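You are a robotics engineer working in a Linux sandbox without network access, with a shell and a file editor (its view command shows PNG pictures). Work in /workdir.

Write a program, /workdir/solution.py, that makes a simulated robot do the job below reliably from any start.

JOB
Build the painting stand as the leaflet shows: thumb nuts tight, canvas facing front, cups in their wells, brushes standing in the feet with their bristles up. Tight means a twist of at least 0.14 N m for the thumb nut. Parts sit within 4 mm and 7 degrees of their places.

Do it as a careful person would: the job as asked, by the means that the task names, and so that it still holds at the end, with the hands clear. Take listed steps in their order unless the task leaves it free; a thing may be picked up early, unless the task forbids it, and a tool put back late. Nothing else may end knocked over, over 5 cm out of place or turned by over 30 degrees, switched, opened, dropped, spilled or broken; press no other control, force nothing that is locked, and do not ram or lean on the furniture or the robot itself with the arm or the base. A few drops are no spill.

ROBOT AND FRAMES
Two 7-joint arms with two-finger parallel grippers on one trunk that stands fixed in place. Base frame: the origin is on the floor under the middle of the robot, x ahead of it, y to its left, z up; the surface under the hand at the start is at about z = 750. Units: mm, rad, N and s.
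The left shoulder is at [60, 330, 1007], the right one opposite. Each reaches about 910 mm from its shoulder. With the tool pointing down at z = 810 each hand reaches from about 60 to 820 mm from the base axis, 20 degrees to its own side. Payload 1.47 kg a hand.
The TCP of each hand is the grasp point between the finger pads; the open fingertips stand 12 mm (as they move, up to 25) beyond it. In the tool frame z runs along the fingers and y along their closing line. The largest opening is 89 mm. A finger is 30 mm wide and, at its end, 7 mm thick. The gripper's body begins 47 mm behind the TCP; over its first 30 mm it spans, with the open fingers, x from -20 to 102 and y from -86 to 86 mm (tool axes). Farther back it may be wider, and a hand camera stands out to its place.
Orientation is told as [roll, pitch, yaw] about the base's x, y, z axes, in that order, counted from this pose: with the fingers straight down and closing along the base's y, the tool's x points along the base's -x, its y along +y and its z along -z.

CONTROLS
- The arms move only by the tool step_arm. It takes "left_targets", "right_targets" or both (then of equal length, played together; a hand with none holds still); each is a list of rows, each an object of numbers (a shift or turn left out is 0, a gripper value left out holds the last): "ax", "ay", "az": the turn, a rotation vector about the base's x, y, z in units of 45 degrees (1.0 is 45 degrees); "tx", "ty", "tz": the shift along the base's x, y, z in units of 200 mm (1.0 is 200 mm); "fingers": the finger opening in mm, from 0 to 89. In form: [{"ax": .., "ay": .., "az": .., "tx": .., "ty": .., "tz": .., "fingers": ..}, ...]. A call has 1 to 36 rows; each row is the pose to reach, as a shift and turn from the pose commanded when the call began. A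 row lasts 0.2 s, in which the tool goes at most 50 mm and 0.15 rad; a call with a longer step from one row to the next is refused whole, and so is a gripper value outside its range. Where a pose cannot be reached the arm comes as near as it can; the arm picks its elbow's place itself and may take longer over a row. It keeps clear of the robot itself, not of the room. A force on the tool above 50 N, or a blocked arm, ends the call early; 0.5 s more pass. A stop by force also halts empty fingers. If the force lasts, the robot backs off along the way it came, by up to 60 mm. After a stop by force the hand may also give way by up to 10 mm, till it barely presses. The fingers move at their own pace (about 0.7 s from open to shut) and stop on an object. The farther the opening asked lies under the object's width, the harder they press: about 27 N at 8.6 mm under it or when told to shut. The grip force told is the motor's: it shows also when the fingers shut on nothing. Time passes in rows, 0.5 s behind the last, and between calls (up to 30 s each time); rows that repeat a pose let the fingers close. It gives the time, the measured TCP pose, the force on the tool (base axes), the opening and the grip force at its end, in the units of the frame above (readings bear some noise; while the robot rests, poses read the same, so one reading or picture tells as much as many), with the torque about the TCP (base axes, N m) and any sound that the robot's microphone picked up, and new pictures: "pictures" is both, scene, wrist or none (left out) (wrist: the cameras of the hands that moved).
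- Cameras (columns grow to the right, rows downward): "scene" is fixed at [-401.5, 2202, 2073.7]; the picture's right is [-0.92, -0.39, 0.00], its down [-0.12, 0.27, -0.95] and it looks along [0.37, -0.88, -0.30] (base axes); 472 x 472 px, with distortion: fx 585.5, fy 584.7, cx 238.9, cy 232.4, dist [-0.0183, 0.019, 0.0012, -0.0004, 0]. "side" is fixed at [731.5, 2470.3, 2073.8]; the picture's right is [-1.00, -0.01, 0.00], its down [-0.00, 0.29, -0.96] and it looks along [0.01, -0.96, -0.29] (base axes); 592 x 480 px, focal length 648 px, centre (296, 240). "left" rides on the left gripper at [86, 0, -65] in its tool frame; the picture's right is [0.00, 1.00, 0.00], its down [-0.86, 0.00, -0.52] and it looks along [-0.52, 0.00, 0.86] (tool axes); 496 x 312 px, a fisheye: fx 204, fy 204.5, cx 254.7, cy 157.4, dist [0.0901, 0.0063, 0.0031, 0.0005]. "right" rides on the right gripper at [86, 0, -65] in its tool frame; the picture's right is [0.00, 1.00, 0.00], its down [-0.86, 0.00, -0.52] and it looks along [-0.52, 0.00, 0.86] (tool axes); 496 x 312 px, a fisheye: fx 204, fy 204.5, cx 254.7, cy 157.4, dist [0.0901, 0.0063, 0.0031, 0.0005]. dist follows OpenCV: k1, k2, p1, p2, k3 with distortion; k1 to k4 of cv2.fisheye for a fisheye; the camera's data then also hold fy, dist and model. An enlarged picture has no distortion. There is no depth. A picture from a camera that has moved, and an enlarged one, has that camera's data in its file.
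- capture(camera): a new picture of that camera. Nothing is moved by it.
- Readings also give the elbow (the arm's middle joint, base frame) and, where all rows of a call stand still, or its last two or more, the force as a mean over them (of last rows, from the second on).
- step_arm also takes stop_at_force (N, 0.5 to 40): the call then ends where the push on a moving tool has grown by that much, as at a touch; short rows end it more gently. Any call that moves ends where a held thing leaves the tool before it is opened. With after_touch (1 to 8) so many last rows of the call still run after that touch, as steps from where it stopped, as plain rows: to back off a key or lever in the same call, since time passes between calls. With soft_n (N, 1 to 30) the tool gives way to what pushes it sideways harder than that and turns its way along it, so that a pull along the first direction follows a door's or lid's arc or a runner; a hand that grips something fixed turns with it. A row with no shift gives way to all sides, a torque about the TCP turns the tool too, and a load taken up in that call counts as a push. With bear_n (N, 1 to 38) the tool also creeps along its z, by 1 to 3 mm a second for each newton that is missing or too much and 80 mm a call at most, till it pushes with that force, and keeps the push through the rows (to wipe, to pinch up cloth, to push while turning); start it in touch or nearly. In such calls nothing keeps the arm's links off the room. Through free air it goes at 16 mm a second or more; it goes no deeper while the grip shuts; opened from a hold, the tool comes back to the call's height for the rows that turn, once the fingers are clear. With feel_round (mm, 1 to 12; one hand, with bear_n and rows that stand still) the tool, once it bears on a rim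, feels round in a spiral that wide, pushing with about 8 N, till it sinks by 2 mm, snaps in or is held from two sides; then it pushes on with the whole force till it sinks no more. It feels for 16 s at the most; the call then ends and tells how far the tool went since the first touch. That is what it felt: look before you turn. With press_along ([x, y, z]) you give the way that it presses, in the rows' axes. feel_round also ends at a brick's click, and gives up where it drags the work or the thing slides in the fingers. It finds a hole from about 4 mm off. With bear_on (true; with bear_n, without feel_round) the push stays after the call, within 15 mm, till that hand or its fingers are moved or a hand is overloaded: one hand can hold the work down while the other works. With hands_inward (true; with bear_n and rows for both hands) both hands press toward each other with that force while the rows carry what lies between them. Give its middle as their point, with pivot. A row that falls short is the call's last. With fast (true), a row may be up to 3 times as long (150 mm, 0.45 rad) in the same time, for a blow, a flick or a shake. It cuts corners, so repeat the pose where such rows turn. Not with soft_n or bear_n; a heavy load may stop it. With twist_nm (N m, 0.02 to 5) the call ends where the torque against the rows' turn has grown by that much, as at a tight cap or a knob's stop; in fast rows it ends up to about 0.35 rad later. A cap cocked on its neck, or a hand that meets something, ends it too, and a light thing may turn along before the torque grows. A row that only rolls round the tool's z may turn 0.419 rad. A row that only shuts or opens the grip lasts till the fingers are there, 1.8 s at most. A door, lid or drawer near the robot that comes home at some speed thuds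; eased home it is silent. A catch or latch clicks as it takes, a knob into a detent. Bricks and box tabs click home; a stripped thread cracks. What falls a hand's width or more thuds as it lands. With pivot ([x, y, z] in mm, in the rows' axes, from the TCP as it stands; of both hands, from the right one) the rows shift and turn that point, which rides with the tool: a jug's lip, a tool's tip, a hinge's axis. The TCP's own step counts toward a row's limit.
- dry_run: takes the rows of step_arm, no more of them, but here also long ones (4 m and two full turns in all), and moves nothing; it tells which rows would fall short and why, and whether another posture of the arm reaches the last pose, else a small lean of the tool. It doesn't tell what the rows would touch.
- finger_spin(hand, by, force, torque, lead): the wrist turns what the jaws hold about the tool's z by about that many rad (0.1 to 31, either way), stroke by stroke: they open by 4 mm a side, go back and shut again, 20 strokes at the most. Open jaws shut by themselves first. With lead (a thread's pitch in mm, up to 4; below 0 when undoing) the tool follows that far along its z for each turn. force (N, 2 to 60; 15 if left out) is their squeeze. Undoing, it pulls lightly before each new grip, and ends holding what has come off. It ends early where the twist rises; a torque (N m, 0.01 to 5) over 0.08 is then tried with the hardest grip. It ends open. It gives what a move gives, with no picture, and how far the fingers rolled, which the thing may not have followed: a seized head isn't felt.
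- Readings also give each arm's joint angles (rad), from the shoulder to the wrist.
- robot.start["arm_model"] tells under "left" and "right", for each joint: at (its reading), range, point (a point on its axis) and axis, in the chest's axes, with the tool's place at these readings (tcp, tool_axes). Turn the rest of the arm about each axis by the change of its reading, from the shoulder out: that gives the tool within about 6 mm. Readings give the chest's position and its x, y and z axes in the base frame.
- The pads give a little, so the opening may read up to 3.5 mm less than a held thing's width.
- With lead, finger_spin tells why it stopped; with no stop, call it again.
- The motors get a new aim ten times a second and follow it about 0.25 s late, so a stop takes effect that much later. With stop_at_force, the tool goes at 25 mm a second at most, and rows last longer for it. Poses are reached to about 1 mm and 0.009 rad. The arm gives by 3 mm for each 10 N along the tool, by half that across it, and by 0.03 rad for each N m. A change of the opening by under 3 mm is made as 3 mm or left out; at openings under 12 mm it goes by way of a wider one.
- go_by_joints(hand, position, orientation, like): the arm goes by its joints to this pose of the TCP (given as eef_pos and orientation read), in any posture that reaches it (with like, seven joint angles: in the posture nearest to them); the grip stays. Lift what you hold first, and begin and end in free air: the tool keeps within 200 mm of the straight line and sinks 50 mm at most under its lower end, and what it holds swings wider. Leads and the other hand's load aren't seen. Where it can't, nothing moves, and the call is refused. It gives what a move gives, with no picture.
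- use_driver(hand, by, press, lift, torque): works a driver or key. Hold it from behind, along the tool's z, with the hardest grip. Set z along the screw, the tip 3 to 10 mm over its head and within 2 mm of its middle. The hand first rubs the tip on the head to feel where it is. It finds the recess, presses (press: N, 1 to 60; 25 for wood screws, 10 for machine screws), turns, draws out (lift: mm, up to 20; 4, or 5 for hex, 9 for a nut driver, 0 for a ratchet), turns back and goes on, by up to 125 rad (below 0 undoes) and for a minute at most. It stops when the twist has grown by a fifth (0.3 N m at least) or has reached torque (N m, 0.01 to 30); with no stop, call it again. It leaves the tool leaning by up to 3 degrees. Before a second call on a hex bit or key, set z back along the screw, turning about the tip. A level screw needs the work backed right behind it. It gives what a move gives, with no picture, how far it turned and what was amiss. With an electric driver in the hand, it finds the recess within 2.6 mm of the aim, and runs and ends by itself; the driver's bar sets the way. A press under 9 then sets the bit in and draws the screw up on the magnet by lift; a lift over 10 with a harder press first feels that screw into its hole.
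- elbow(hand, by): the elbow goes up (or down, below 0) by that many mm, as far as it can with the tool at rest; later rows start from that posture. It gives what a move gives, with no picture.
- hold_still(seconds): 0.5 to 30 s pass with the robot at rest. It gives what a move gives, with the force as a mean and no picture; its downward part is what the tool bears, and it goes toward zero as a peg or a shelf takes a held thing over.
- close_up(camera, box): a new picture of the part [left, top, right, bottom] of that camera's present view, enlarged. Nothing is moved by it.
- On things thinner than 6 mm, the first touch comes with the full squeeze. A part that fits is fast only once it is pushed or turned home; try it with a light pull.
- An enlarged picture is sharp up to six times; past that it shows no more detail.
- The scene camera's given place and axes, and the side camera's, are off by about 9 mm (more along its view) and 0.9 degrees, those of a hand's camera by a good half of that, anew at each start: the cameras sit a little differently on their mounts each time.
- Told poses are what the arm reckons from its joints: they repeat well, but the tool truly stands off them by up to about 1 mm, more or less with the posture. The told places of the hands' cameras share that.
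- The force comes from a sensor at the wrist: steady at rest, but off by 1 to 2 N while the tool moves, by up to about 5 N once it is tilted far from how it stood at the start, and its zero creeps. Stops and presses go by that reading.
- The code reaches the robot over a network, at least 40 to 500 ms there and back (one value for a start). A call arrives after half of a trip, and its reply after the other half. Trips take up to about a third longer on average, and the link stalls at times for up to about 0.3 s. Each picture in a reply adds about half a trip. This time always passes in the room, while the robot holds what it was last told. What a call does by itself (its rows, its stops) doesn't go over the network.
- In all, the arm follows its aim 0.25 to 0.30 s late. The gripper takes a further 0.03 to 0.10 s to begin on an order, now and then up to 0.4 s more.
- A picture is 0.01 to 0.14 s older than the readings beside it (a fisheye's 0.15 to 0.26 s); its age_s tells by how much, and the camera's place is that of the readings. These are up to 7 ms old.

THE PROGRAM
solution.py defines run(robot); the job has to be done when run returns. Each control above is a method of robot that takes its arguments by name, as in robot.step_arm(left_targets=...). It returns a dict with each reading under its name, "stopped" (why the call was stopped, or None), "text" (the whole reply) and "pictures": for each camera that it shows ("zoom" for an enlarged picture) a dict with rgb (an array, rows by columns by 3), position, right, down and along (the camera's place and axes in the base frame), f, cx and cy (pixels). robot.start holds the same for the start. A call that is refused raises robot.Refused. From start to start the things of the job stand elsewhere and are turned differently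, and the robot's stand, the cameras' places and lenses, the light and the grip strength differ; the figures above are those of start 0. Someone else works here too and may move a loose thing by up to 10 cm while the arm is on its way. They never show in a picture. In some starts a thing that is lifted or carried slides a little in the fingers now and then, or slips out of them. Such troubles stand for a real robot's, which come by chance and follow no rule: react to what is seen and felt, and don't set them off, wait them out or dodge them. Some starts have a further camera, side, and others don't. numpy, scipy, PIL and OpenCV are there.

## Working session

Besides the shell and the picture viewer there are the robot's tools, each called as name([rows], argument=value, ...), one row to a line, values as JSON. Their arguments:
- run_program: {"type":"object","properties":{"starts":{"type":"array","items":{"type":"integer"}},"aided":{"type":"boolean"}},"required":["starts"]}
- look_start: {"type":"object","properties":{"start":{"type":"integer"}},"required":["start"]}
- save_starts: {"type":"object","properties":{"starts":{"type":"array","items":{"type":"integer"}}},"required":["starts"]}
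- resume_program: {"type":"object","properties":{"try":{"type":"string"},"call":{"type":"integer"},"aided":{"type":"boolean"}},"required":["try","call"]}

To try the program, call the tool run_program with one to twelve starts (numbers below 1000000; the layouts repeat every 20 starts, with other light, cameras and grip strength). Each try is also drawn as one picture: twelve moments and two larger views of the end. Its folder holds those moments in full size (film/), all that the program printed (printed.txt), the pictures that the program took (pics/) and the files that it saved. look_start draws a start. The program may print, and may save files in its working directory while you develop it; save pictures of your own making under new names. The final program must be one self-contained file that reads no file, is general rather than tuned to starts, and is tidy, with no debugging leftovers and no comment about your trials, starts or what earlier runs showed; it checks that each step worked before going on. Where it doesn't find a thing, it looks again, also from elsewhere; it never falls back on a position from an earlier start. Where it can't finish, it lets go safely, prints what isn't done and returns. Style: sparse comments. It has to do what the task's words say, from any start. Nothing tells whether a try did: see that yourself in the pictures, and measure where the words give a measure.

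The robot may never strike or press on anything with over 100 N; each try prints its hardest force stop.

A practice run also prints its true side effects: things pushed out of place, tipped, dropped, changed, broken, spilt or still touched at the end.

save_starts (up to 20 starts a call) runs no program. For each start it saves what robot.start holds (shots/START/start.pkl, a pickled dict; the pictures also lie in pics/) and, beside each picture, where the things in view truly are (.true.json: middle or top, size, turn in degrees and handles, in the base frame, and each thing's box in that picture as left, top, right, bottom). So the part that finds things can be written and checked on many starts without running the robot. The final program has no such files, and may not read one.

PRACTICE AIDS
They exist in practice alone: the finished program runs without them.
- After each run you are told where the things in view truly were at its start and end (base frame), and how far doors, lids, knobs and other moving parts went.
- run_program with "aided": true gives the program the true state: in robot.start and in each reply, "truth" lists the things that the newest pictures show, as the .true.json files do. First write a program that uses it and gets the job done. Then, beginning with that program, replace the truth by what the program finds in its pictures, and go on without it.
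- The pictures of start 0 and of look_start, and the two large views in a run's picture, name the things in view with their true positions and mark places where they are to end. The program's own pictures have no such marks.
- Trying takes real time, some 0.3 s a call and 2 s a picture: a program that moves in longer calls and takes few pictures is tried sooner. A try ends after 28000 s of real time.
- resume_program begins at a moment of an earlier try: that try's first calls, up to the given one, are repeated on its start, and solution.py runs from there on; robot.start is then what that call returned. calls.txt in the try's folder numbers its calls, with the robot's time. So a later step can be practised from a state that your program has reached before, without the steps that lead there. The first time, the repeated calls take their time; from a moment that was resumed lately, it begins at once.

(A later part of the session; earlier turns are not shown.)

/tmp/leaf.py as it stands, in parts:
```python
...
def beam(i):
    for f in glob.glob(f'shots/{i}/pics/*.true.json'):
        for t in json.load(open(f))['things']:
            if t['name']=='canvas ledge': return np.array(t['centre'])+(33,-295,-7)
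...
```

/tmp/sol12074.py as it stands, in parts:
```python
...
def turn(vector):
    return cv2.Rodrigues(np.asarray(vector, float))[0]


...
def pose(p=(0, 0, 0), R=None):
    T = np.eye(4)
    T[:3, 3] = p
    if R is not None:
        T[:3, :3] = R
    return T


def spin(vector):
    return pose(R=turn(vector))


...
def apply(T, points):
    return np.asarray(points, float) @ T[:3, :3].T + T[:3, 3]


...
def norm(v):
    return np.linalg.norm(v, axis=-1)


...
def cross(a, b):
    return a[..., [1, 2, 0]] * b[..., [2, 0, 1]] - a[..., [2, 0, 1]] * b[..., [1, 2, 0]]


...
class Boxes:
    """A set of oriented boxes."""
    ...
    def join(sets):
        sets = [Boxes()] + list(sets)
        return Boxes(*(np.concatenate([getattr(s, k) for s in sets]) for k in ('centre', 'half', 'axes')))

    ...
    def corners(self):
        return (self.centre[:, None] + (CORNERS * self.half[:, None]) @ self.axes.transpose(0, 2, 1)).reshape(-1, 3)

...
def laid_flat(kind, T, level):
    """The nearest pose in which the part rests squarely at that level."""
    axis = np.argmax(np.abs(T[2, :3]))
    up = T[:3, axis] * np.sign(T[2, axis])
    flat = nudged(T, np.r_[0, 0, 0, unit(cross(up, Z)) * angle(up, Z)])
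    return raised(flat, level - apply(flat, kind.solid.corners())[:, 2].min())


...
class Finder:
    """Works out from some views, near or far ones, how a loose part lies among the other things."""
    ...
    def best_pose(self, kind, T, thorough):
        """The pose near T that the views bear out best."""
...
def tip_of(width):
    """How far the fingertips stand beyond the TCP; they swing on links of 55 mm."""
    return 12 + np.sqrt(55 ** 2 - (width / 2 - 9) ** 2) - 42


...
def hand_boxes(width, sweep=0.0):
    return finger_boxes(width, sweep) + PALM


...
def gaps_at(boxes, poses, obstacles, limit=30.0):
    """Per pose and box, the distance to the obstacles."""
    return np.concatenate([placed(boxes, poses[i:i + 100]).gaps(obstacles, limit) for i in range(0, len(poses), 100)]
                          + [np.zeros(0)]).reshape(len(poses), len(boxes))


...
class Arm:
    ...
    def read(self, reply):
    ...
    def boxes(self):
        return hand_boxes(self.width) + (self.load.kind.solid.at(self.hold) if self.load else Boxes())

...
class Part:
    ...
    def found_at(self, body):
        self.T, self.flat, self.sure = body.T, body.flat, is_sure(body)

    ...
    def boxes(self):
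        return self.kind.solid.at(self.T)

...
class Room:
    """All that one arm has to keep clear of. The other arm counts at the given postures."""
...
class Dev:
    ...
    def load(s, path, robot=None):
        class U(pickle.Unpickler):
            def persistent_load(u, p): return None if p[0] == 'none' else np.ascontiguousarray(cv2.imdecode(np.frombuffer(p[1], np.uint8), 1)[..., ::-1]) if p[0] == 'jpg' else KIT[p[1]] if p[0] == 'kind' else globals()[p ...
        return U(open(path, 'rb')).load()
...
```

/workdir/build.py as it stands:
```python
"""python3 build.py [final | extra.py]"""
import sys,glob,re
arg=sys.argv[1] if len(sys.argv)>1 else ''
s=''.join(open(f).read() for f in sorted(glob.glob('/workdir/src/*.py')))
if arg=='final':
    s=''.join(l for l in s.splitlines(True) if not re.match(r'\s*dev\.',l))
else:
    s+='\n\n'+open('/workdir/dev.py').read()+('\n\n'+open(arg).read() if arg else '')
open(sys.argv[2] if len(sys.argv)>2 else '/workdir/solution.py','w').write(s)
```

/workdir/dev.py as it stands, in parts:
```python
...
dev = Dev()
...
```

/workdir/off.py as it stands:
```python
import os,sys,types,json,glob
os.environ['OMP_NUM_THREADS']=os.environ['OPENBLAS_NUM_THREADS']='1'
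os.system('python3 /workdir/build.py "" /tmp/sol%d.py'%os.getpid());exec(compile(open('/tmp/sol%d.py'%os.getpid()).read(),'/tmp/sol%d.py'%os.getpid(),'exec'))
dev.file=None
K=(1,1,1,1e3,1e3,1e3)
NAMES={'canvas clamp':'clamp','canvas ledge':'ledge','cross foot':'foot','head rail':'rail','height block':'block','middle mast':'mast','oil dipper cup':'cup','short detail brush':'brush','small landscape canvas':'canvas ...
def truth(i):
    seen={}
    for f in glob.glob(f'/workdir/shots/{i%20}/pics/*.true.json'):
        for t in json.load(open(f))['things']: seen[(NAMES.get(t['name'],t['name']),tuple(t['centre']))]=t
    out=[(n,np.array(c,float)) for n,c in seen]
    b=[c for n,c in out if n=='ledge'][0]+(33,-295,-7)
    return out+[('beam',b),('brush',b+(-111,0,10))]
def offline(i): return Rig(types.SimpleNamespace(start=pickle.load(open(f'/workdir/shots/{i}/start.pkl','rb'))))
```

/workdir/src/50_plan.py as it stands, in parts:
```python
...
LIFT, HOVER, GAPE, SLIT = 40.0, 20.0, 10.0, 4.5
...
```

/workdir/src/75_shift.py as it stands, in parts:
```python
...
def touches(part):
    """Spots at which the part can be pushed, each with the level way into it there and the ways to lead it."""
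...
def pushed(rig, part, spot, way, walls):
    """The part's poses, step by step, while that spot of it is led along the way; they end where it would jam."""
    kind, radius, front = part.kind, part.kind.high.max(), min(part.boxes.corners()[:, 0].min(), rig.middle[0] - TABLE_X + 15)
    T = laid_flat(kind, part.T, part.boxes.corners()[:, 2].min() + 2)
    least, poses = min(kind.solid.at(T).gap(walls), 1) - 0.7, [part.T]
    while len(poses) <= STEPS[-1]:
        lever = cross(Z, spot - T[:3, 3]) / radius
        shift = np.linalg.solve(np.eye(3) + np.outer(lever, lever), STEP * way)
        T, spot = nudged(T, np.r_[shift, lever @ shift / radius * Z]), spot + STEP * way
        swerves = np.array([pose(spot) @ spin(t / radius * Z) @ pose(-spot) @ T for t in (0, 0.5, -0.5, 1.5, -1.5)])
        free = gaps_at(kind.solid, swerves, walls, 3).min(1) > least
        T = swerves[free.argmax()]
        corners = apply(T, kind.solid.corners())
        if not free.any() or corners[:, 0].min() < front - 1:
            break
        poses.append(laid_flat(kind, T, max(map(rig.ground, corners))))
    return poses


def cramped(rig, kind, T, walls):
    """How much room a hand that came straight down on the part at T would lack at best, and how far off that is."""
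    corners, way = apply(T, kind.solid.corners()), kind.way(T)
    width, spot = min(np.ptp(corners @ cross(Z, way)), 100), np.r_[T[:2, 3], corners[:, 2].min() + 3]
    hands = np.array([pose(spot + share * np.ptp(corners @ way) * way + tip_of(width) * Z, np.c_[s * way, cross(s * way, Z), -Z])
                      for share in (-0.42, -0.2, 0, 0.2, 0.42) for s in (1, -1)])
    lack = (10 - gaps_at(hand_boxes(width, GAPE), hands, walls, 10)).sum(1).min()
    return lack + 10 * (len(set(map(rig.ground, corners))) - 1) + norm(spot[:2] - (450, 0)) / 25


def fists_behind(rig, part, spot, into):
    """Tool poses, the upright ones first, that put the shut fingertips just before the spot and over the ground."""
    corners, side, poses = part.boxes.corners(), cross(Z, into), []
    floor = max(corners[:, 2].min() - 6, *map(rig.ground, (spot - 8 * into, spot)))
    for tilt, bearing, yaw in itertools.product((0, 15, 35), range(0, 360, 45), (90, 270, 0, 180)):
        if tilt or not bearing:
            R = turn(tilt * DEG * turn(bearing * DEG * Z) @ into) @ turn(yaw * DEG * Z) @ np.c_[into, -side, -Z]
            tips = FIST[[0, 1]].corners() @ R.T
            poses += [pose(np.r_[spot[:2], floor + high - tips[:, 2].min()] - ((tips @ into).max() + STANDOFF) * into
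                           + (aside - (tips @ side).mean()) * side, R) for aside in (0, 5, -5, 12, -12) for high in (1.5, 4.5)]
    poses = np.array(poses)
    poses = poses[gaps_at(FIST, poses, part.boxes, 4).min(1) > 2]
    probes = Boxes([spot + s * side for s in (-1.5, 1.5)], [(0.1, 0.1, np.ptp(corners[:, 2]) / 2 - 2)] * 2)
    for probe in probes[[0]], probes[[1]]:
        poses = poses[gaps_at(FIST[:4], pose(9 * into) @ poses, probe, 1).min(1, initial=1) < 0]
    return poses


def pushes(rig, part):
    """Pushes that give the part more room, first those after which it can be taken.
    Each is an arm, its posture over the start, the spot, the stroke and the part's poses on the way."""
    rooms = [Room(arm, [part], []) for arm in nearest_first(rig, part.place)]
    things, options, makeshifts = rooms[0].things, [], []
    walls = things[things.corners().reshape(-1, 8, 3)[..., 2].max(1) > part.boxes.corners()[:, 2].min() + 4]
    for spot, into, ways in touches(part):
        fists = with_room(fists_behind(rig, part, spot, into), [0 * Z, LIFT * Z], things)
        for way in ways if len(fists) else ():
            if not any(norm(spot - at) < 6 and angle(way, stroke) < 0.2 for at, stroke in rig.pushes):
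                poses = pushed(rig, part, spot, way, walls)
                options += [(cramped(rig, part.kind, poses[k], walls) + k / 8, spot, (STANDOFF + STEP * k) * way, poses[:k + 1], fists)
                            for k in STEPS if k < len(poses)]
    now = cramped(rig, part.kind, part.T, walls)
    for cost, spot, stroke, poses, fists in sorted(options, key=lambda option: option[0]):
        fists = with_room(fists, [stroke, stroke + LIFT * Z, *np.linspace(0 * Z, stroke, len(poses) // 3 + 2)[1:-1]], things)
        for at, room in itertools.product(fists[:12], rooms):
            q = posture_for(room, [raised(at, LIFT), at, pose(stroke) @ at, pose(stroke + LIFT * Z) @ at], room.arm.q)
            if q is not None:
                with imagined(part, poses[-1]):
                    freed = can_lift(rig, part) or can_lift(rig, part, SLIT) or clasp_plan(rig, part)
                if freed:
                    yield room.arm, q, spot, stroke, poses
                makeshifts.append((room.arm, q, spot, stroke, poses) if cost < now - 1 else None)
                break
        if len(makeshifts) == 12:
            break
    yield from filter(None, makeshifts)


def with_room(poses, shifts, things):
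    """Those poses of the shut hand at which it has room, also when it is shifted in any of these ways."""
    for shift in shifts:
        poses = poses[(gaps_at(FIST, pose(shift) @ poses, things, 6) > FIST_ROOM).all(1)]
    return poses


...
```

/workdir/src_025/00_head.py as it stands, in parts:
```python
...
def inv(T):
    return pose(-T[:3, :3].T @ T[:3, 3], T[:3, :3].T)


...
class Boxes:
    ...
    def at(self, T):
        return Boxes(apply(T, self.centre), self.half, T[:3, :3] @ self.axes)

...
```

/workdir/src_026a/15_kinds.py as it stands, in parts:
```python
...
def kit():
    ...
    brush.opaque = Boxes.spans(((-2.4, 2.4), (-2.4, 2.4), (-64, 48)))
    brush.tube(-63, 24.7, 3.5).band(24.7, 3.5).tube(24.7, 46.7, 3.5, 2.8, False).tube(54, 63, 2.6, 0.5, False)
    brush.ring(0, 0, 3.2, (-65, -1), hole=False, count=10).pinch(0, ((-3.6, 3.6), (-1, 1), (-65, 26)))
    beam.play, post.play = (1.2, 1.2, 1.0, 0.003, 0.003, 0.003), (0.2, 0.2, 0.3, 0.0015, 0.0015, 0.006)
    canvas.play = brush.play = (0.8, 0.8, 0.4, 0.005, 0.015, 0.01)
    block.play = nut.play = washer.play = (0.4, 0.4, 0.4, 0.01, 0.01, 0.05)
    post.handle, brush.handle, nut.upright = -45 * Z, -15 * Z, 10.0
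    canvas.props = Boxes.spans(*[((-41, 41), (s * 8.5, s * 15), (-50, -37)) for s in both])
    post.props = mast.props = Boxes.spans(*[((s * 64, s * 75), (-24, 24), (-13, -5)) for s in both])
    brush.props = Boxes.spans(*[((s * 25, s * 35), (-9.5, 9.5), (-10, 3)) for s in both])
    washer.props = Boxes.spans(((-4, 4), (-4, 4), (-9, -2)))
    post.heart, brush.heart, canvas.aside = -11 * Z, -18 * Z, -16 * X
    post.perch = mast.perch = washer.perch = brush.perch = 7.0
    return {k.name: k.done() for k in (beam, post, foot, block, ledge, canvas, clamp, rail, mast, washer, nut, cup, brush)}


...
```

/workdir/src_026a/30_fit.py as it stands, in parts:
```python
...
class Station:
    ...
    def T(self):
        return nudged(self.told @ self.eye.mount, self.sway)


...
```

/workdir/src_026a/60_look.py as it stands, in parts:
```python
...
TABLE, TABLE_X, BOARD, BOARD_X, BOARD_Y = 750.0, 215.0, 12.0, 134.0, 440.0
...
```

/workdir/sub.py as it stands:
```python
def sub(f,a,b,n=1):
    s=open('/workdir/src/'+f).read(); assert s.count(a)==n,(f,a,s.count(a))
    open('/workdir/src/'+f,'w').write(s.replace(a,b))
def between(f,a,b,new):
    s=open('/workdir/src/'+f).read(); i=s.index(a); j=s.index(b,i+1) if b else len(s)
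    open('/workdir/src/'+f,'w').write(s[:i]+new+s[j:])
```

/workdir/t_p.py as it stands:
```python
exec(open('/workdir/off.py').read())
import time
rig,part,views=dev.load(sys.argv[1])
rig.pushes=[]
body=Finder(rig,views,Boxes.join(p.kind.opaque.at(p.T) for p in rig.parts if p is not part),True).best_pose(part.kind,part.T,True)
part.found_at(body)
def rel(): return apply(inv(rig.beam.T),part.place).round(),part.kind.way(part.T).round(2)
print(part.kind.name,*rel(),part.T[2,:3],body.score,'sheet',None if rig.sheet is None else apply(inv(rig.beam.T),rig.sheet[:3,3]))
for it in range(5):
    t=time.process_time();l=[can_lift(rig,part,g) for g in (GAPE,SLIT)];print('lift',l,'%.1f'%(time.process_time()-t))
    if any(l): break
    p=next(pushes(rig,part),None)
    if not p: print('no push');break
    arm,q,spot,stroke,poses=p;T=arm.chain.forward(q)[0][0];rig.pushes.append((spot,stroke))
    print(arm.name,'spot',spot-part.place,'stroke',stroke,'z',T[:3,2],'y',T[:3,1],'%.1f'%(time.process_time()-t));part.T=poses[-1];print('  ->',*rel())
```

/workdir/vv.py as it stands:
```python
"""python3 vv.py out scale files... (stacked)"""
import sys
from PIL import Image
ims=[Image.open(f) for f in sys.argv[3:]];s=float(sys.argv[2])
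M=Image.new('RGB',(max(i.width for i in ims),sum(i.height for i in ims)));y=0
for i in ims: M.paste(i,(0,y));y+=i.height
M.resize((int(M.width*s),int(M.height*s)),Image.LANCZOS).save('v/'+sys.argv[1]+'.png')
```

```bash
cd /workdir && cat > t_q.py <<'EOF'
exec(open('/workdir/off.py').read())
rig,part,views=dev.load(sys.argv[1])
body=Finder(rig,views,Boxes.join(p.kind.opaque.at(p.T) for p in rig.parts if p is not part),True).best_pose(part.kind,part.T,True)
part.found_at(body)
if len(sys.argv)>2: part.T=rig.beam.T@pose([float(x) for x in sys.argv[2].split(',')[:3]],turn(float(sys.argv[2].split(',')[3])*Z))@spin(np.pi/2*X)
things=Room(rig.arms[0],[part],[]).things
walls = things[things.corners().reshape(-1, 8, 3)[..., 2].max(1) > part.boxes.corners()[:, 2].min() + 4]
print('now',cramped(rig,part.kind,part.T,walls))
for spot,into,ways in touches(part):
    f=fists_behind(rig,part,spot,into);g=with_room(f,[0*Z,LIFT*Z],things)
    print(spot-part.place,into,len(f),len(g))
    for way in ways if len(g) else ():
        poses=pushed(rig,part,spot,way,walls)
        print('   ',way,len(poses),[(k,round(cramped(rig,part.kind,poses[k],walls)),len(with_room(g,[s:=(4+6*k)*way,s+LIFT*Z,*np.linspace(0*Z,s,k//3+2)[1:-1]],things))) for k in STEPS if k<len(poses)])
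EOF
python3 t_q.py runs/025_start14/k0484_inspect.pkl;  python3 t_q.py runs/025_start14/k0484_inspect.pkl 141,90,-6,0; grep -n "brush" runs/025_start19/log.txt | grep -E "inspect|found" | cut -c1-170 | tail
```

```text
now 53.432817738426856
[ -6.4  110.82   0.  ] [ 0.06 -1.    0.  ] 260 7
    [ 0.06 -1.    0.  ] 36 [(2, 54, 7), (3, 55, 7), (5, 56, 5), (8, 57, 5), (15, 60, 2), (24, 64, 2), (35, 60, 2)]
    [ 0.11 -0.99  0.  ] 36 [(2, 56, 7), (3, 58, 6), (5, 60, 4), (8, 63, 4), (15, 68, 0), (24, 73, 0), (35, 83, 0)]
    [ 0.01 -1.    0.  ] 36 [(2, 53, 7), (3, 53, 7), (5, 52, 5), (8, 51, 5), (15, 50, 5), (24, 51, 5), (35, 47, 5)]
    [ 0.16 -0.99  0.  ] 26 [(2, 58, 6), (3, 60, 4), (5, 64, 4), (8, 66, 0), (15, 67, 0), (24, 77, 0)]
    [-0.05 -1.    0.  ] 6 [(2, 51, 7), (3, 51, 5), (5, 49, 2)]
    [ 0.26 -0.96  0.  ] 15 [(2, 61, 4), (3, 65, 4), (5, 66, 0), (8, 67, 0)]
    [-0.15 -0.99  0.  ] 2 []
    [ 0.43 -0.9   0.  ] 9 [(2, 66, 0), (3, 66, 0), (5, 68, 0), (8, 70, 0)]
    [-0.32 -0.95  0.  ] 1 []
    [ 0.66 -0.75  0.  ] 6 [(2, 66, 0), (3, 68, 0), (5, 72, 0)]
    [-0.57 -0.82  0.  ] 1 []
[-5.99 -0.35  0.  ] [1.   0.06 0.  ] 0 0
[ -0.87 -89.     0.  ] [1.   0.06 0.  ] 240 0
[-11.11  88.31   0.  ] [1.   0.06 0.  ] 0 0
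[   6.4  -110.82    0.  ] [-0.06  1.    0.  ] 342 54
    [-0.06  1.    0.  ] 7 [(2, 53, 47), (3, 52, 47), (5, 54, 43)]
    [-0.11  0.99  0.  ] 7 [(2, 52, 43), (3, 52, 41), (5, 53, 33)]
    [-0.01  1.    0.  ] 7 [(2, 53, 44), (3, 53, 44), (5, 54, 44)]
    [-0.16  0.99  0.  ] 7 [(2, 52, 41), (3, 52, 34), (5, 53, 25)]
    [0.05 1.   0.  ] 7 [(2, 53, 45), (3, 53, 43), (5, 55, 41)]
    [-0.26  0.96  0.  ] 7 [(2, 52, 30), (3, 51, 25), (5, 49, 13)]
    [0.15 0.99 0.  ] 7 [(2, 53, 40), (3, 53, 40), (5, 56, 26)]
    [-0.43  0.9   0.  ] 6 [(2, 51, 20), (3, 50, 9), (5, 41, 1)]
    [0.32 0.95 0.  ] 8 [(2, 54, 31), (3, 55, 16), (5, 58, 7)]
    [-0.66  0.75  0.  ] 4 [(2, 49, 4), (3, 45, 1)]
    [0.57 0.82 0.  ] 5 [(2, 56, 14), (3, 57, 1)]
[5.99 0.35 0.  ] [-1.   -0.06  0.  ] 212 0
[ 0.87 89.    0.  ] [-1.   -0.06  0.  ] 214 0
[ 11.11 -88.31   0.  ] [-1.   -0.06  0.  ] 240 0
now 41.094709533141284
[ -0.23 111.     0.  ] [ 0. -1.  0.] 260 0
[-6.   -0.01  0.  ] [1. 0. 0.] 0 0
[ -5.81 -88.81   0.  ] [1. 0. 0.] 0 0
[-6.19 88.79  0.  ] [1. 0. 0.] 0 0
[   0.23 -111.      0.  ] [-0.  1.  0.] 342 19
    [-0.  1.  0.] 3 [(2, 42, 18)]
    [-0.05  1.    0.  ] 3 [(2, 42, 18)]
    [0.05 1.   0.  ] 3 [(2, 42, 18)]
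    [-0.11  0.99  0.  ] 2 []
    [0.1  0.99 0.  ] 3 [(2, 43, 18)]
    [-0.21  0.98  0.  ] 1 []
    [0.21 0.98 0.  ] 3 [(2, 45, 17)]
    [-0.38  0.93  0.  ] 1 []
    [0.37 0.93 0.  ] 3 [(2, 49, 9)]
    [-0.62  0.79  0.  ] 1 []
    [0.61 0.79 0.  ] 3 [(2, 52, 3)]
[6.   0.01 0.  ] [-1. -0.  0.] 212 0
[ 5.81 88.81  0.  ] [-1. -0.  0.] 214 0
[  6.19 -88.79   0.  ] [-1. -0.  0.] 240 8
    [-1. -0.  0.] 1 []
26:[97 111s c39] found brush [587.82 -80.44 772.15] [ 1. -0.  0.] 0.99 0.25 True True
550:[1632 2473s c528] found brush [ 617.31 -278.33  753.16] [ 1. -0.  0.] 0.81 0.18 True True
558:[1659 2529s c537] inspect brush [  0.   0. -12.   0.   0.   0.] -1.06 inf False [ 1. -0.  0.]
560:[1677 2544s c538] found brush [ 617.14 -278.9   753.16] [ 1. -0. -0.] 0.82 0.12 True True
565:[1694 2582s c546] inspect brush [  0.   0. -12.   0.   0.   0.] -1.06 inf False [ 1. -0. -0.]
567:[1712 2596s c549] found brush [ 617.1  -278.99  753.16] [ 1. -0. -0.] 0.83 0.13 True True
572:[1729 2635s c556] inspect brush [  0.   0. -12.   0.   0.   0.] -1.06 inf False [ 1. -0. -0.]
574:[1747 2650s c558] found brush [ 616.43 -279.23  753.15] [ 1. -0. -0.] 0.81 0.09 True True
579:[1762 2687s c565] inspect brush [  0.   0. -12.   0.   0.   0.] -1.06 inf False [ 1. -0. -0.]
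581:[1780 2702s c567] found brush [ 619.19 -279.23  753.16] [ 1. -0. -0.] 0.88 0.24 True True
```

```bash
cd /workdir && sed -n 545,562p runs/025_start19/log.txt | cut -c1-260; ls runs/025_start19/d16[3-6]*
```

```text
[1609 2449s c522] gripped 6.70 [1.7 0.1 0.2] [0.01 0.23 0.26]
[1610 2451s c522] lifted 6.70 [ 1.3  0.2 -0.4] [0.03 0.17 0.21]
[1614 2463s c527] DROP brush L 298.70 at [ 623. -189. 1063.] w 0.00
[1614 2463s c527] TROUBLE right brush dropped on purpose
[1615 2464s c527] search brush [ 623.17 -189.41  761.55]
[1632 2473s c528] found brush [ 617.31 -278.33  753.16] [ 1. -0.  0.] 0.81 0.18 True True
[1638 2486s c529] after left cup [ -0.74  -1.81  -1.85  -1.41 -22.12   0.38] [0.76, 0.75, 0.75] [0.3, 0.78, 0.76, 0.32, 0.0, 0.85, 0.65, 0.0] [ -6.52 100.23  80.11]
[1641 2489s c530] after left brush [1.33 1.49 2.39 5.23 5.42 0.35] [0.9] [0.74, 0.91, 0.0, 0.94, 0.0, 0.0] [-62.89 101.7   72.15]
[1641 2489s c530] ===== right brush
[1641 2489s c535] drag brush right [ 617.31 -278.33  753.16] [ 21.65 -12.5    0.  ] [ 0.34  0.01 -0.94] on_top
[1648 2513s c535] touched [ 615.9 -278.5  782. ] [0.2 0.  0.4]
[1649 2515s c535] dragged [ 638.  -290.2  774.3] [-2.6  0.9  5.3]
[1651 2518s c535] ===== right brush
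[1659 2529s c537] inspect brush [  0.   0. -12.   0.   0.   0.] -1.06 inf False [ 1. -0.  0.]
[1659 2529s c537] search brush [ 625.12 -290.83  761.55]
[1677 2544s c538] found brush [ 617.14 -278.9   753.16] [ 1. -0. -0.] 0.82 0.12 True True
[1677 2544s c545] drag brush right [ 617.14 -278.9   753.16] [ 21.65 -12.5    0.  ] [ 0.34  0.01 -0.94] on_top
[1683 2565s c545] touched [ 615.8 -278.6  782. ] [0.  0.  0.2]
runs/025_start19/d1638_after.jpg
runs/025_start19/d1641_after.jpg
runs/025_start19/d1659_inspect.jpg
```

```bash
cd /workdir && python3 vv.py a 0.7 runs/025_start19/d1659_inspect.jpg; python3 - <<'EOF'
exec(open('/workdir/off.py').read())
rig,part,views=dev.load('runs/025_start19/k1659_inspect.pkl')
print(rig.beam.place,part.place,len(views),[v.station.T[:3,3] for v in views])
others=Boxes.join(p.kind.opaque.at(p.T) for p in rig.parts if p is not part)
for d in ((0,0,0),(-21.65,12.5,0)):
    dev.verbose=1
    b=Finder(rig,views,others,True).best_pose(part.kind,pose(d)@part.T,True);print(b.T[:3,3],b.score,b.count)
EOF
```

```text
[475.12 -80.45 761.55] [ 638.97 -290.83  753.16] 2 [array([ 599.4 , -383.06,  900.96]), array([ 570.21, -219.68,  901.11])]
[ 638.97 -290.83  741.16] -1.062375416774211 0.0
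[ 615.84 -280.05  753.16] 0.7264585026830431 151.0
```

View /workdir/v/a.png

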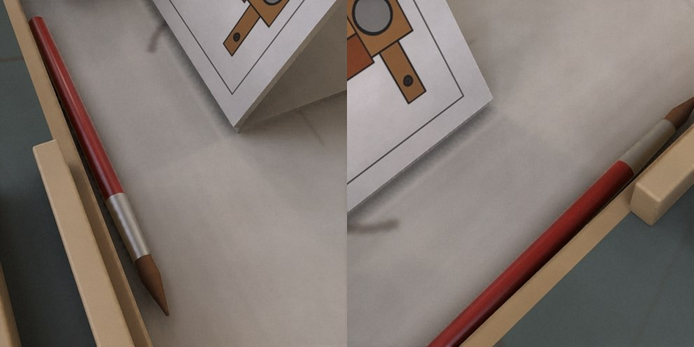

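```bash
cd /workdir && cat > e.py <<'EOF'
from sub import *
f='75_shift.py'
sub(f,"T = laid_flat(kind, part.T, part.boxes.corners()[:, 2].min() + 2)","T = laid_flat(kind, part.T, part.boxes.corners()[:, 2].min() - 2)")
EOF
PYTHONPATH=. python3 e.py; sed -i "s/^part.found_at(body)/part.found_at(body)\nif len(sys.argv)>2: v=[float(x) for x in sys.argv[2].split(',')];part.T=laid_flat(part.kind,rig.beam.T@pose(v[:3],turn(v[3]*Z))@spin(np.pi\/2*X),rig.middle[2]-12)/" t_p.py; f=runs/025_start14/k0484_inspect.pkl; python3 t_p.py $f; for v in 141,90,-6,0 141,0,-6,0 160,0,-6,3.14 141,-300,-6,0 -141,100,-6,0 153,20,-6,0.1; do echo == $v; python3 t_p.py $f $v; done;  python3 t_p.py runs/025_start19/k1659_inspect.pkl 140.5,-199,-8,0.03
```

```text
post [148.  63.  -6.] [ 0.06 -1.   -0.  ] [ 1. -0. -0.] 0.8467542335856952 sheet [173.95  19.45 -12.  ]
lift [False, False] 0.5
right spot [   6.4  -110.82    0.  ] stroke [-14.53  30.74   0.  ] z [ 0.57  0.03 -0.82] y [ 0.06 -1.   -0.  ] 4.1
  -> [141.  90.  -6.] [ 0. -1. -0.]
lift [False, False] 0.1
right spot [   0.5 -111.     0. ] stroke [-0.42 94.    0.  ] z [ 0. -0. -1.] y [-0.  1.  0.] 3.9
  -> [141. 180.  -6.] [ 0. -1. -0.]
lift [False, False] 0.1
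left spot [ -0.5 111.    0. ] stroke [ -0.77 -15.98   0.  ] z [-0. -0. -1.] y [-1. -0. -0.] 1.4
  -> [141. 168.   6.] [ 0.01 -1.   -0.  ]
lift [True, True] 1.3
== 141,90,-6,0
post [141.  90.  -6.] [ 0. -1.  0.] [-0.  1.  0.] 0.8467542335856952 sheet [173.95  19.45 -12.  ]
lift [False, False] 0.4
right spot [   0.23 -111.      0.  ] stroke [-0.2 94.   0. ] z [ 0. -0. -1.] y [-0.  1.  0.] 4.5
  -> [141. 180.  -6.] [ 0. -1.  0.]
lift [False, False] 0.1
left spot [   0.23 -111.      0.  ] stroke [-2.83 51.92  0.  ] z [ 0.  0. -1.] y [ 1.  0. -0.] 1.0
  -> [148. 227.  -6.] [-0.09 -1.    0.  ]
lift [True, True] 0.5
== 141,0,-6,0
post [141.  -0.  -6.] [ 0. -1.  0.] [-0.  1.  0.] 0.8467542335856952 sheet [173.95  19.45 -12.  ]
lift [False, False] 0.5
no push
== 160,0,-6,3.14
post [160.  -0.  -6.] [-0.  1. -0.] [ 0.  1. -0.] 0.8467542335856952 sheet [173.95  19.45 -12.  ]
lift [False, False] 0.5
right spot [   0.06 -111.      0.  ] stroke [-11.31 213.7    0.  ] z [-0. -0. -1.] y [1. 0. 0.] 1.7
  -> [156. 210.  -6.] [ 0.06  1.   -0.  ]
lift [True, True] 0.6
== 141,-300,-6,0
post [ 141. -300.   -6.] [ 0. -1.  0.] [-0.  1.  0.] 0.8467542335856952 sheet [173.95  19.45 -12.  ]
lift [False, False] 0.5
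right spot [   0.23 -111.      0.  ] stroke [57.72 74.2   0.  ] z [ 0. -0. -1.] y [-0.  1.  0.] 1.7
  -> [ 169. -232.   -6.] [ 0.25 -0.97  0.  ]
lift [True, True] 0.7
== -141,100,-6,0
post [-141.  100.   -6.] [ 0. -1.  0.] [-0.  1.  0.] 0.8467542335856952 sheet [173.95  19.45 -12.  ]
lift [False, False] 0.5
left spot [ -0.23 111.     0.  ] stroke [-35.03 -87.23   0.  ] z [-0. -0. -1.] y [-1. -0. -0.] 1.9
  -> [-156.   18.   -6.] [ 0.17 -0.99  0.  ]
lift [True, True] 1.2
== 153,20,-6,0.1
post [153.  20.  -6.] [ 0.1  -0.99  0.  ] [-0.  1.  0.] 0.8467542335856952 sheet [173.95  19.45 -12.  ]
lift [False, False] 0.5
right spot [  11.31 -110.42    0.  ] stroke [ -7.36 147.82   0.  ] z [ 0.26  0.03 -0.97] y [-0.1   0.99  0.  ] 4.4
  -> [149. 164.  -6.] [ 0.08 -1.    0.  ]
lift [False, False] 0.1
right spot [   8.39 -110.68    0.  ] stroke [-10.78  11.83   0.  ] z [ 0.17  0.2  -0.97] y [0.98 0.06 0.18] 4.2
  -> [145. 173.  -6.] [ 0.04 -1.    0.  ]
lift [False, False] 0.1
left spot [   4.66 -110.9     0.  ] stroke [-3.98 15.5   0.  ] z [ 0.  0. -1.] y [ 1.    0.04 -0.  ] 1.6
  -> [143. 185.   6.] [ 0.03 -1.    0.  ]
lift [True, True] 1.5
brush [ 140. -199.   -8.] [ 0.03 -1.    0.  ] [-0.  1.  0.] -1.062375416774211 sheet [182.5  -3.  -12. ]
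lift [False, False] 1.3
right spot [  1.97 -64.97   0.  ] stroke [13.01 17.74  0.  ] z [ 0.  0. -1.] y [-0.03  1.   -0.  ] 16.3
  -> [ 146. -185.   -8.] [ 0.11 -0.99  0.  ]
lift [False, False] 1.0
no push
```

```bash
cd /workdir && cat > e.py <<'EOF'
from sub import *
f='75_shift.py'
sub(f,'''    kind, radius, front = part.kind, part.kind.high.max(), min(part.boxes.corners()[:, 0].min(), rig.middle[0] - TABLE_X + 15)
    T = laid_flat(kind, part.T, part.boxes.corners()[:, 2].min() - 2)
''','''    kind, radius, (front, _, floor) = part.kind, part.kind.high.max(), part.boxes.corners().min(0)
    T = laid_flat(kind, part.T, floor - 2)
''')
sub(f,"corners[:, 0].min() < front - 1:","corners[:, 0].min() < min(front - 1, rig.middle[0] - TABLE_X + 15):")
sub(f,"poses.append(laid_flat(kind, T, max(map(rig.ground, corners))))","poses.append(laid_flat(kind, T, min(floor, max(map(rig.ground, corners)))))")
sub(f,'''    corners, way = apply(T, kind.solid.corners()), kind.way(T)
    width, spot = min(np.ptp(corners @ cross(Z, way)), 100), np.r_[T[:2, 3], corners[:, 2].min() + 3]
''','''    corners, way = apply(T, kind.pinches[0][1].corners()), kind.way(T)
    width = min(np.ptp(corners @ cross(Z, way)), 100)
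    spot = np.r_[corners.mean(0)[:2], kind.solid.at(T).corners()[:, 2].min() + 3]
''')
sub('15_kinds.py',"(s * 64, s * 75), (-24, 24), (-13, -5)","(s * 64, s * 75), (-21, 21), (-13, -5)")
EOF
PYTHONPATH=. python3 e.py; sed -i "s/^rig.pushes=\[\]/rig.pushes=[];rig.props.half[rig.props.half==24]=21/" t_p.py; sed -i "s/^body=Finder/rig.props.half[rig.props.half==24]=21\nbody=Finder/" t_q.py; f=runs/025_start14/k0484_inspect.pkl; python3 t_p.py $f; for v in 141,0,-6,0 153,20,-6,0.1; do echo == $v; python3 t_p.py $f $v; done;  python3 t_p.py runs/025_start19/k1659_inspect.pkl 140.5,-199,-8,0.03; python3 t_q.py $f 141,0,-6,0
```

```text
post [148.  63.  -6.] [ 0.06 -1.   -0.  ] [ 1. -0. -0.] 0.8467542335856952 sheet [173.95  19.45 -12.  ]
lift [False, False] 0.5
right spot [   6.4  -110.82    0.  ] stroke [ -8.53 147.75   0.  ] z [-0. -0. -1.] y [1.   0.06 0.  ] 4.5
  -> [143. 207.  -6.] [ 0.03 -1.   -0.  ]
lift [False, False] 0.1
left spot [ -2.96 110.96   0.  ] stroke [ 21.64 -26.23   0.  ] z [-0.26 -0.01 -0.97] y [ 0.03 -1.   -0.  ] 1.2
  -> [153. 184.  -6.] [-0.06 -1.   -0.  ]
lift [True, True] 0.5
== 141,0,-6,0
post [141.  -0.  -6.] [ 0. -1.  0.] [-0.  1.  0.] 0.8467542335856952 sheet [173.95  19.45 -12.  ]
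lift [False, False] 0.5
left spot [ -0.23 111.     0.  ] stroke [ -0.8  -15.98   0.  ] z [-0. -0. -1.] y [-1. -0. -0.] 3.2
  -> [141. -12.  -6.] [ 0. -1.  0.]
lift [False, False] 0.1
no push
== 153,20,-6,0.1
post [153.  20.  -6.] [ 0.1  -0.99  0.  ] [-0.  1.  0.] 0.8467542335856952 sheet [173.95  19.45 -12.  ]
lift [False, False] 0.5
right spot [  11.31 -110.42    0.  ] stroke [ -7.36 147.82   0.  ] z [ 0.26  0.03 -0.97] y [-0.1   0.99  0.  ] 4.8
  -> [149. 164.  -6.] [ 0.08 -1.    0.  ]
lift [False, False] 0.1
right spot [   8.39 -110.68    0.  ] stroke [-10.78  11.83   0.  ] z [ 0.17  0.2  -0.97] y [0.98 0.06 0.18] 4.5
  -> [145. 173.  -6.] [ 0.04 -1.    0.  ]
lift [False, False] 0.1
no push
brush [ 140. -199.   -8.] [ 0.03 -1.    0.  ] [-0.  1.  0.] -1.062375416774211 sheet [182.5  -3.  -12. ]
lift [False, False] 1.3
right spot [  1.97 -64.97   0.  ] stroke [18.01 48.78  0.  ] z [ 0. -0. -1.] y [ 1.    0.03 -0.  ] 16.7
  -> [ 149. -155.   -8.] [ 0.16 -0.99  0.  ]
lift [False, False] 1.1
no push
now 39.16669121395214
[ -0.23 111.     0.  ] [ 0. -1.  0.] 260 10
    [ 0. -1.  0.] 36 [(2, 38, 9), (3, 38, 9), (5, 37, 9), (8, 39, 9), (15, 40, 9), (24, 40, 9), (35, 44, 8)]
    [ 0.05 -1.    0.  ] 36 [(2, 38, 9), (3, 38, 9), (5, 38, 8), (8, 39, 8), (15, 41, 8), (24, 47, 5), (35, 56, 1)]
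    [-0.05 -1.    0.  ] 3 [(2, 38, 8)]
    [ 0.11 -0.99  0.  ] 36 [(2, 38, 9), (3, 38, 8), (5, 38, 8), (8, 40, 3), (15, 46, 2), (24, 54, 0), (35, 89, 0)]
    [-0.1  -0.99  0.  ] 2 []
    [ 0.21 -0.98  0.  ] 21 [(2, 38, 9), (3, 38, 4), (5, 38, 2), (8, 43, 0), (15, 52, 0)]
    [-0.21 -0.98  0.  ] 1 []
    [ 0.38 -0.93  0.  ] 11 [(2, 39, 2), (3, 39, 2), (5, 39, 0), (8, 46, 0)]
    [-0.37 -0.93  0.  ] 1 []
    [ 0.62 -0.79  0.  ] 7 [(2, 39, 0), (3, 40, 0), (5, 42, 0)]
    [-0.61 -0.79  0.  ] 1 []
[-6.   -0.01  0.  ] [1. 0. 0.] 0 0
[ -5.81 -88.81   0.  ] [1. 0. 0.] 0 0
[-6.19 88.79  0.  ] [1. 0. 0.] 0 0
[   0.23 -111.      0.  ] [-0.  1.  0.] 342 7
    [-0.  1.  0.] 36 [(2, 39, 7), (3, 40, 7), (5, 41, 7), (8, 44, 7), (15, 44, 7), (24, 46, 7), (35, 39, 7)]
    [-0.05  1.    0.  ] 10 [(2, 40, 7), (3, 40, 7), (5, 44, 7), (8, 49, 4)]
    [0.05 1.   0.  ] 36 [(2, 39, 7), (3, 39, 7), (5, 42, 7), (8, 45, 7), (15, 50, 7), (24, 57, 0), (35, 39, 0)]
    [-0.11  0.99  0.  ] 2 []
    [0.1  0.99 0.  ] 36 [(2, 39, 7), (3, 40, 7), (5, 43, 7), (8, 47, 7), (15, 53, 0), (24, 67, 0), (35, 39, 0)]
    [-0.21  0.98  0.  ] 1 []
    [0.21 0.98 0.  ] 22 [(2, 40, 7), (3, 42, 7), (5, 46, 3), (8, 50, 0), (15, 55, 0)]
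    [-0.38  0.93  0.  ] 1 []
    [0.37 0.93 0.  ] 13 [(2, 43, 7), (3, 46, 3), (5, 48, 0), (8, 51, 0)]
    [-0.62  0.79  0.  ] 1 []
    [0.61 0.79 0.  ] 9 [(2, 46, 2), (3, 47, 0), (5, 51, 0), (8, 56, 0)]
[6.   0.01 0.  ] [-1. -0.  0.] 212 2
    [-1. -0.  0.] 1 []
[ 5.81 88.81  0.  ] [-1. -0.  0.] 214 0
[  6.19 -88.79   0.  ] [-1. -0.  0.] 240 6
    [-1. -0.  0.] 1 []
```

```bash
cd /workdir && cat > e.py <<'EOF'
from sub import *
f='75_shift.py'
between(f,"def cramped(","def fists_behind(",'''def cramped(rig, kind, T, walls):
    """How much room a hand that came straight down on the part at T would lack at best.
    Room that one more push to the side would win counts, too, and so does an easy reach."""
    corners, way = apply(T, kind.pinches[0][1].corners()), kind.way(T)
    side, length = cross(Z, way), np.ptp(corners @ way)
    width, spot = min(np.ptp(corners @ side), 100), np.r_[corners.mean(0)[:2], kind.solid.at(T).corners()[:, 2].min() + 3]
    sites = np.array(list(itertools.product((-0.42, 0, 0.42), (0, -7, 7, -14, 14, -28, 28), (1, -1))))
    hands = np.array([pose(spot + share * length * way + aside * side + tip_of(width) * Z, np.c_[s * way, -s * side, -Z])
                      for share, aside, s in sites])
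    lack = ((6 - gaps_at(hand_boxes(width, GAPE), hands, walls, 6)).sum(1) + 0.7 * np.abs(sites[:, 1])).min()
    return lack + 6 * (len(set(map(rig.ground, corners))) - 1) + norm(spot[:2] - (450, 0)) / 60


''')
sub(f,"walls) + k / 8, spot","walls) + k / 16, spot")
EOF
PYTHONPATH=. python3 e.py; f=runs/025_start14/k0484_inspect.pkl; (python3 t_p.py $f; for v in 141,0,-6,0 153,20,-6,0.1 160,0,-6,3.14 141,-60,-6,3.14 141,-300,-6,0; do echo == $v; python3 t_p.py $f $v; done) > /tmp/a.txt &  (python3 t_p.py runs/025_start19/k1659_inspect.pkl 140.5,-199,-8,0.03;python3 t_p.py runs/025_start19/k1659_inspect.pkl 140.5,0,-8,3.13; python3 t_p.py runs/025_start19/k1659_inspect.pkl -138.5,-99,-8,0) > /tmp/b.txt; wait; cat /tmp/a.txt /tmp/b.txt | cut -c1-150
```

```text
post [148.  63.  -6.] [ 0.06 -1.   -0.  ] [ 1. -0. -0.] 0.8467542335856952 sheet [173.95  19.45 -12.  ]
lift [False, False] 0.4
right spot [   6.4  -110.82    0.  ] stroke [-14.52  16.53   0.  ] z [ 0.57  0.03 -0.82] y [ 0.06 -1.   -0.  ] 4.3
  -> [142.  77.  -6.] [ 0.01 -1.   -0.  ]
lift [False, False] 0.1
no push
== 141,0,-6,0
post [141.  -0.  -6.] [ 0. -1.  0.] [-0.  1.  0.] 0.8467542335856952 sheet [173.95  19.45 -12.  ]
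lift [False, False] 0.4
right spot [   0.23 -111.      0.  ] stroke [ 3.29 15.66  0.  ] z [ 0. -0. -1.] y [-0.  1.  0.] 3.1
  -> [142.  12.  -6.] [ 0.01 -1.    0.  ]
lift [False, False] 0.1
no push
== 153,20,-6,0.1
post [153.  20.  -6.] [ 0.1  -0.99  0.  ] [-0.  1.  0.] 0.8467542335856952 sheet [173.95  19.45 -12.  ]
lift [False, False] 0.4
right spot [  11.31 -110.42    0.  ] stroke [ -7.36 147.82   0.  ] z [ 0.26  0.03 -0.97] y [-0.1   0.99  0.  ] 4.4
  -> [149. 164.  -6.] [ 0.08 -1.    0.  ]
lift [False, False] 0.1
left spot [   8.39 -110.68    0.  ] stroke [ 2.73 93.96  0.  ] z [ 0.2  -0.17 -0.97] y [-0.06  0.98 -0.18] 4.8
  -> [150. 254.  -6.] [ 0.09 -1.    0.  ]
lift [False, False] 0.1
left spot [   9.91 -110.56    0.  ] stroke [ -5.47 147.9    0.  ] z [ 0.2  -0.17 -0.97] y [0.98 0.1  0.18] 1.1
  -> [145. 398.  -6.] [ 0.09 -1.    0.  ]
lift [True, True] 0.6
== 160,0,-6,3.14
post [160.  -0.  -6.] [-0.  1. -0.] [ 0.  1. -0.] 0.8467542335856952 sheet [173.95  19.45 -12.  ]
lift [False, False] 0.4
right spot [   0.06 -111.      0.  ] stroke [-11.31 213.7    0.  ] z [-0. -0. -1.] y [1. 0. 0.] 1.7
  -> [156. 210.  -6.] [ 0.06  1.   -0.  ]
lift [True, True] 0.5
== 141,-60,-6,3.14
post [141. -60.  -6.] [-0.  1. -0.] [ 0.  1. -0.] 0.8467542335856952 sheet [173.95  19.45 -12.  ]
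lift [False, False] 0.4
no push
== 141,-300,-6,0
post [ 141. -300.   -6.] [ 0. -1.  0.] [-0.  1.  0.] 0.8467542335856952 sheet [173.95  19.45 -12.  ]
lift [False, False] 0.5
right spot [   0.23 -111.      0.  ] stroke [57.72 74.2   0.  ] z [ 0. -0. -1.] y [-0.  1.  0.] 1.8
  -> [ 169. -232.   -6.] [ 0.25 -0.97  0.  ]
lift [True, True] 0.7
brush [ 140. -199.   -8.] [ 0.03 -1.    0.  ] [-0.  1.  0.] -1.062375416774211 sheet [182.5  -3.  -12. ]
lift [False, False] 1.1
right spot [  1.97 -64.97   0.  ] stroke [20.11 27.41  0.  ] z [ 0.  0. -1.] y [-0.03  1.   -0.  ] 15.5
  -> [ 149. -176.   -8.] [ 0.17 -0.99  0.  ]
lift [False, False] 1.0
right spot [ 10.79 -64.1    0.  ] stroke [ 3.45 15.62  0.  ] z [ 0.  0. -1.] y [-0.17  0.99 -0.  ] 14.3
  -> [ 151. -164.   -8.] [ 0.19 -0.98  0.  ]
lift [False, False] 1.0
no push
brush [140.  -0.  -8.] [ 0.01  1.   -0.  ] [ 0.  1. -0.] -1.062375416774211 sheet [182.5  -3.  -12. ]
lift [False, False] 1.6
right spot [ -0.74 -65.     0.  ] stroke [13.09 31.38  0.  ] z [ 0.  0. -1.] y [ 0.01  1.   -0.  ] 18.6
  -> [146.  28.  -8.] [-0.08  1.   -0.  ]
lift [False, False] 1.4
right spot [-5.37 64.78  0.  ] stroke [ 12.66 -93.14   0.  ] z [ 0.  0. -1.] y [-0.08  1.   -0.  ] 5.1
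  -> [155. -62.  -8.] [-0.03  1.   -0.  ]
lift [False, True] 1.6
brush [-139.  -99.   -8.] [ 0. -1.  0.] [-0.  1.  0.] -1.062375416774211 sheet [182.5  -3.  -12. ]
lift [False, False] 1.6
left spot [  0.02 -65.     0.  ] stroke [-57.89  74.06   0.  ] z [-0.  0. -1.] y [-1. -0. -0.] 3.2
  -> [-166.  -34.   -8.] [-0.43 -0.9   0.  ]
lift [True, True] 1.8
```

```bash
cd /workdir && python3 t_q.py runs/025_start14/k0484_inspect.pkl | head -32 | cut -c1-140; python3 - <<'EOF'
exec(open('/workdir/off.py').read())
rig,part,views=dev.load('runs/025_start14/k0484_inspect.pkl')
for p in rig.parts: print(p.kind.name,apply(inv(rig.beam.T),p.place).round(),end='; ')
EOF
```

```text
now 28.24109907358931
[ -6.4  110.82   0.  ] [ 0.06 -1.    0.  ] 260 7
    [ 0.06 -1.    0.  ] 36 [(2, 28, 7), (3, 28, 7), (5, 28, 5), (8, 28, 5), (15, 29, 2), (24, 30, 2), (35, 28, 2)]
    [ 0.11 -0.99  0.  ] 36 [(2, 28, 7), (3, 28, 6), (5, 29, 4), (8, 29, 4), (15, 28, 0), (24, 32, 0), (35, 28, 0)]
    [ 0.01 -1.    0.  ] 36 [(2, 28, 7), (3, 28, 7), (5, 28, 5), (8, 28, 5), (15, 27, 5), (24, 29, 5), (35, 26, 5)]
    [ 0.16 -0.99  0.  ] 26 [(2, 28, 6), (3, 29, 4), (5, 30, 4), (8, 29, 0), (15, 28, 0), (24, 35, 0)]
    [-0.05 -1.    0.  ] 6 [(2, 28, 7), (3, 27, 5), (5, 27, 2)]
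    [ 0.26 -0.96  0.  ] 15 [(2, 29, 4), (3, 30, 4), (5, 31, 0), (8, 29, 0)]
    [-0.15 -0.99  0.  ] 2 []
    [ 0.43 -0.9   0.  ] 9 [(2, 31, 0), (3, 31, 0), (5, 30, 0), (8, 31, 0)]
    [-0.32 -0.95  0.  ] 1 []
    [ 0.66 -0.75  0.  ] 6 [(2, 31, 0), (3, 31, 0), (5, 32, 0)]
    [-0.57 -0.82  0.  ] 1 []
[-5.99 -0.35  0.  ] [1.   0.06 0.  ] 0 0
[ -0.87 -89.     0.  ] [1.   0.06 0.  ] 240 0
[-11.11  88.31   0.  ] [1.   0.06 0.  ] 0 0
[   6.4  -110.82    0.  ] [-0.06  1.    0.  ] 342 54
    [-0.06  1.    0.  ] 36 [(2, 28, 47), (3, 28, 47), (5, 28, 43), (8, 29, 41), (15, 25, 25), (24, 24, 17), (35, 24, 1)]
    [-0.11  0.99  0.  ] 22 [(2, 28, 43), (3, 28, 41), (5, 28, 33), (8, 28, 25), (15, 26, 7)]
    [-0.01  1.    0.  ] 36 [(2, 28, 44), (3, 28, 44), (5, 28, 44), (8, 30, 43), (15, 26, 39), (24, 24, 36), (35, 21, 27)]
    [-0.16  0.99  0.  ] 15 [(2, 28, 41), (3, 28, 34), (5, 28, 25), (8, 28, 18)]
    [0.05 1.   0.  ] 34 [(2, 28, 45), (3, 28, 43), (5, 28, 41), (8, 31, 40), (15, 27, 17), (24, 23, 5)]
    [-0.26  0.96  0.  ] 10 [(2, 28, 30), (3, 27, 25), (5, 27, 13), (8, 26, 1)]
    [0.15 0.99 0.  ] 15 [(2, 28, 40), (3, 29, 40), (5, 29, 26), (8, 33, 10)]
    [-0.43  0.9   0.  ] 6 [(2, 27, 20), (3, 26, 9), (5, 25, 1)]
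    [0.32 0.95 0.  ] 8 [(2, 28, 31), (3, 29, 16), (5, 29, 7)]
    [-0.66  0.75  0.  ] 4 [(2, 26, 4), (3, 24, 1)]
    [0.57 0.82 0.  ] 5 [(2, 28, 14), (3, 29, 1)]
[5.99 0.35 0.  ] [-1.   -0.06  0.  ] 212 0
[ 0.87 89.    0.  ] [-1.   -0.06  0.  ] 214 0
[ 11.11 -88.31   0.  ] [-1.   -0.06  0.  ] 240 0
beam [0. 0. 0.]; ledge [-33. 295.   7.]; clamp [  50. -250.    7.]; canvas [ 113. -250.   50.]; mast [ 36. 290.  11.]; post [ -0.  66. 117.]; foot [ -0. 100.  13.]; rail [-106.  266.    5.]; block [-163. -428.    3.]; block [-170. -320.    3.]; brush [113.   0.  11.]; brush [-112.   -0.   11.]; nut [-109. -301.    7.]; nut [-114.  430.    7.]; cup [  26. -386.   14.]; cup [  95. -386.   12.]; washer [-105. -230.    9.]; washer [-105. -175.    9.]; foot [  -0. -100.   13.]; post [149.  62.  -6.]; 
```

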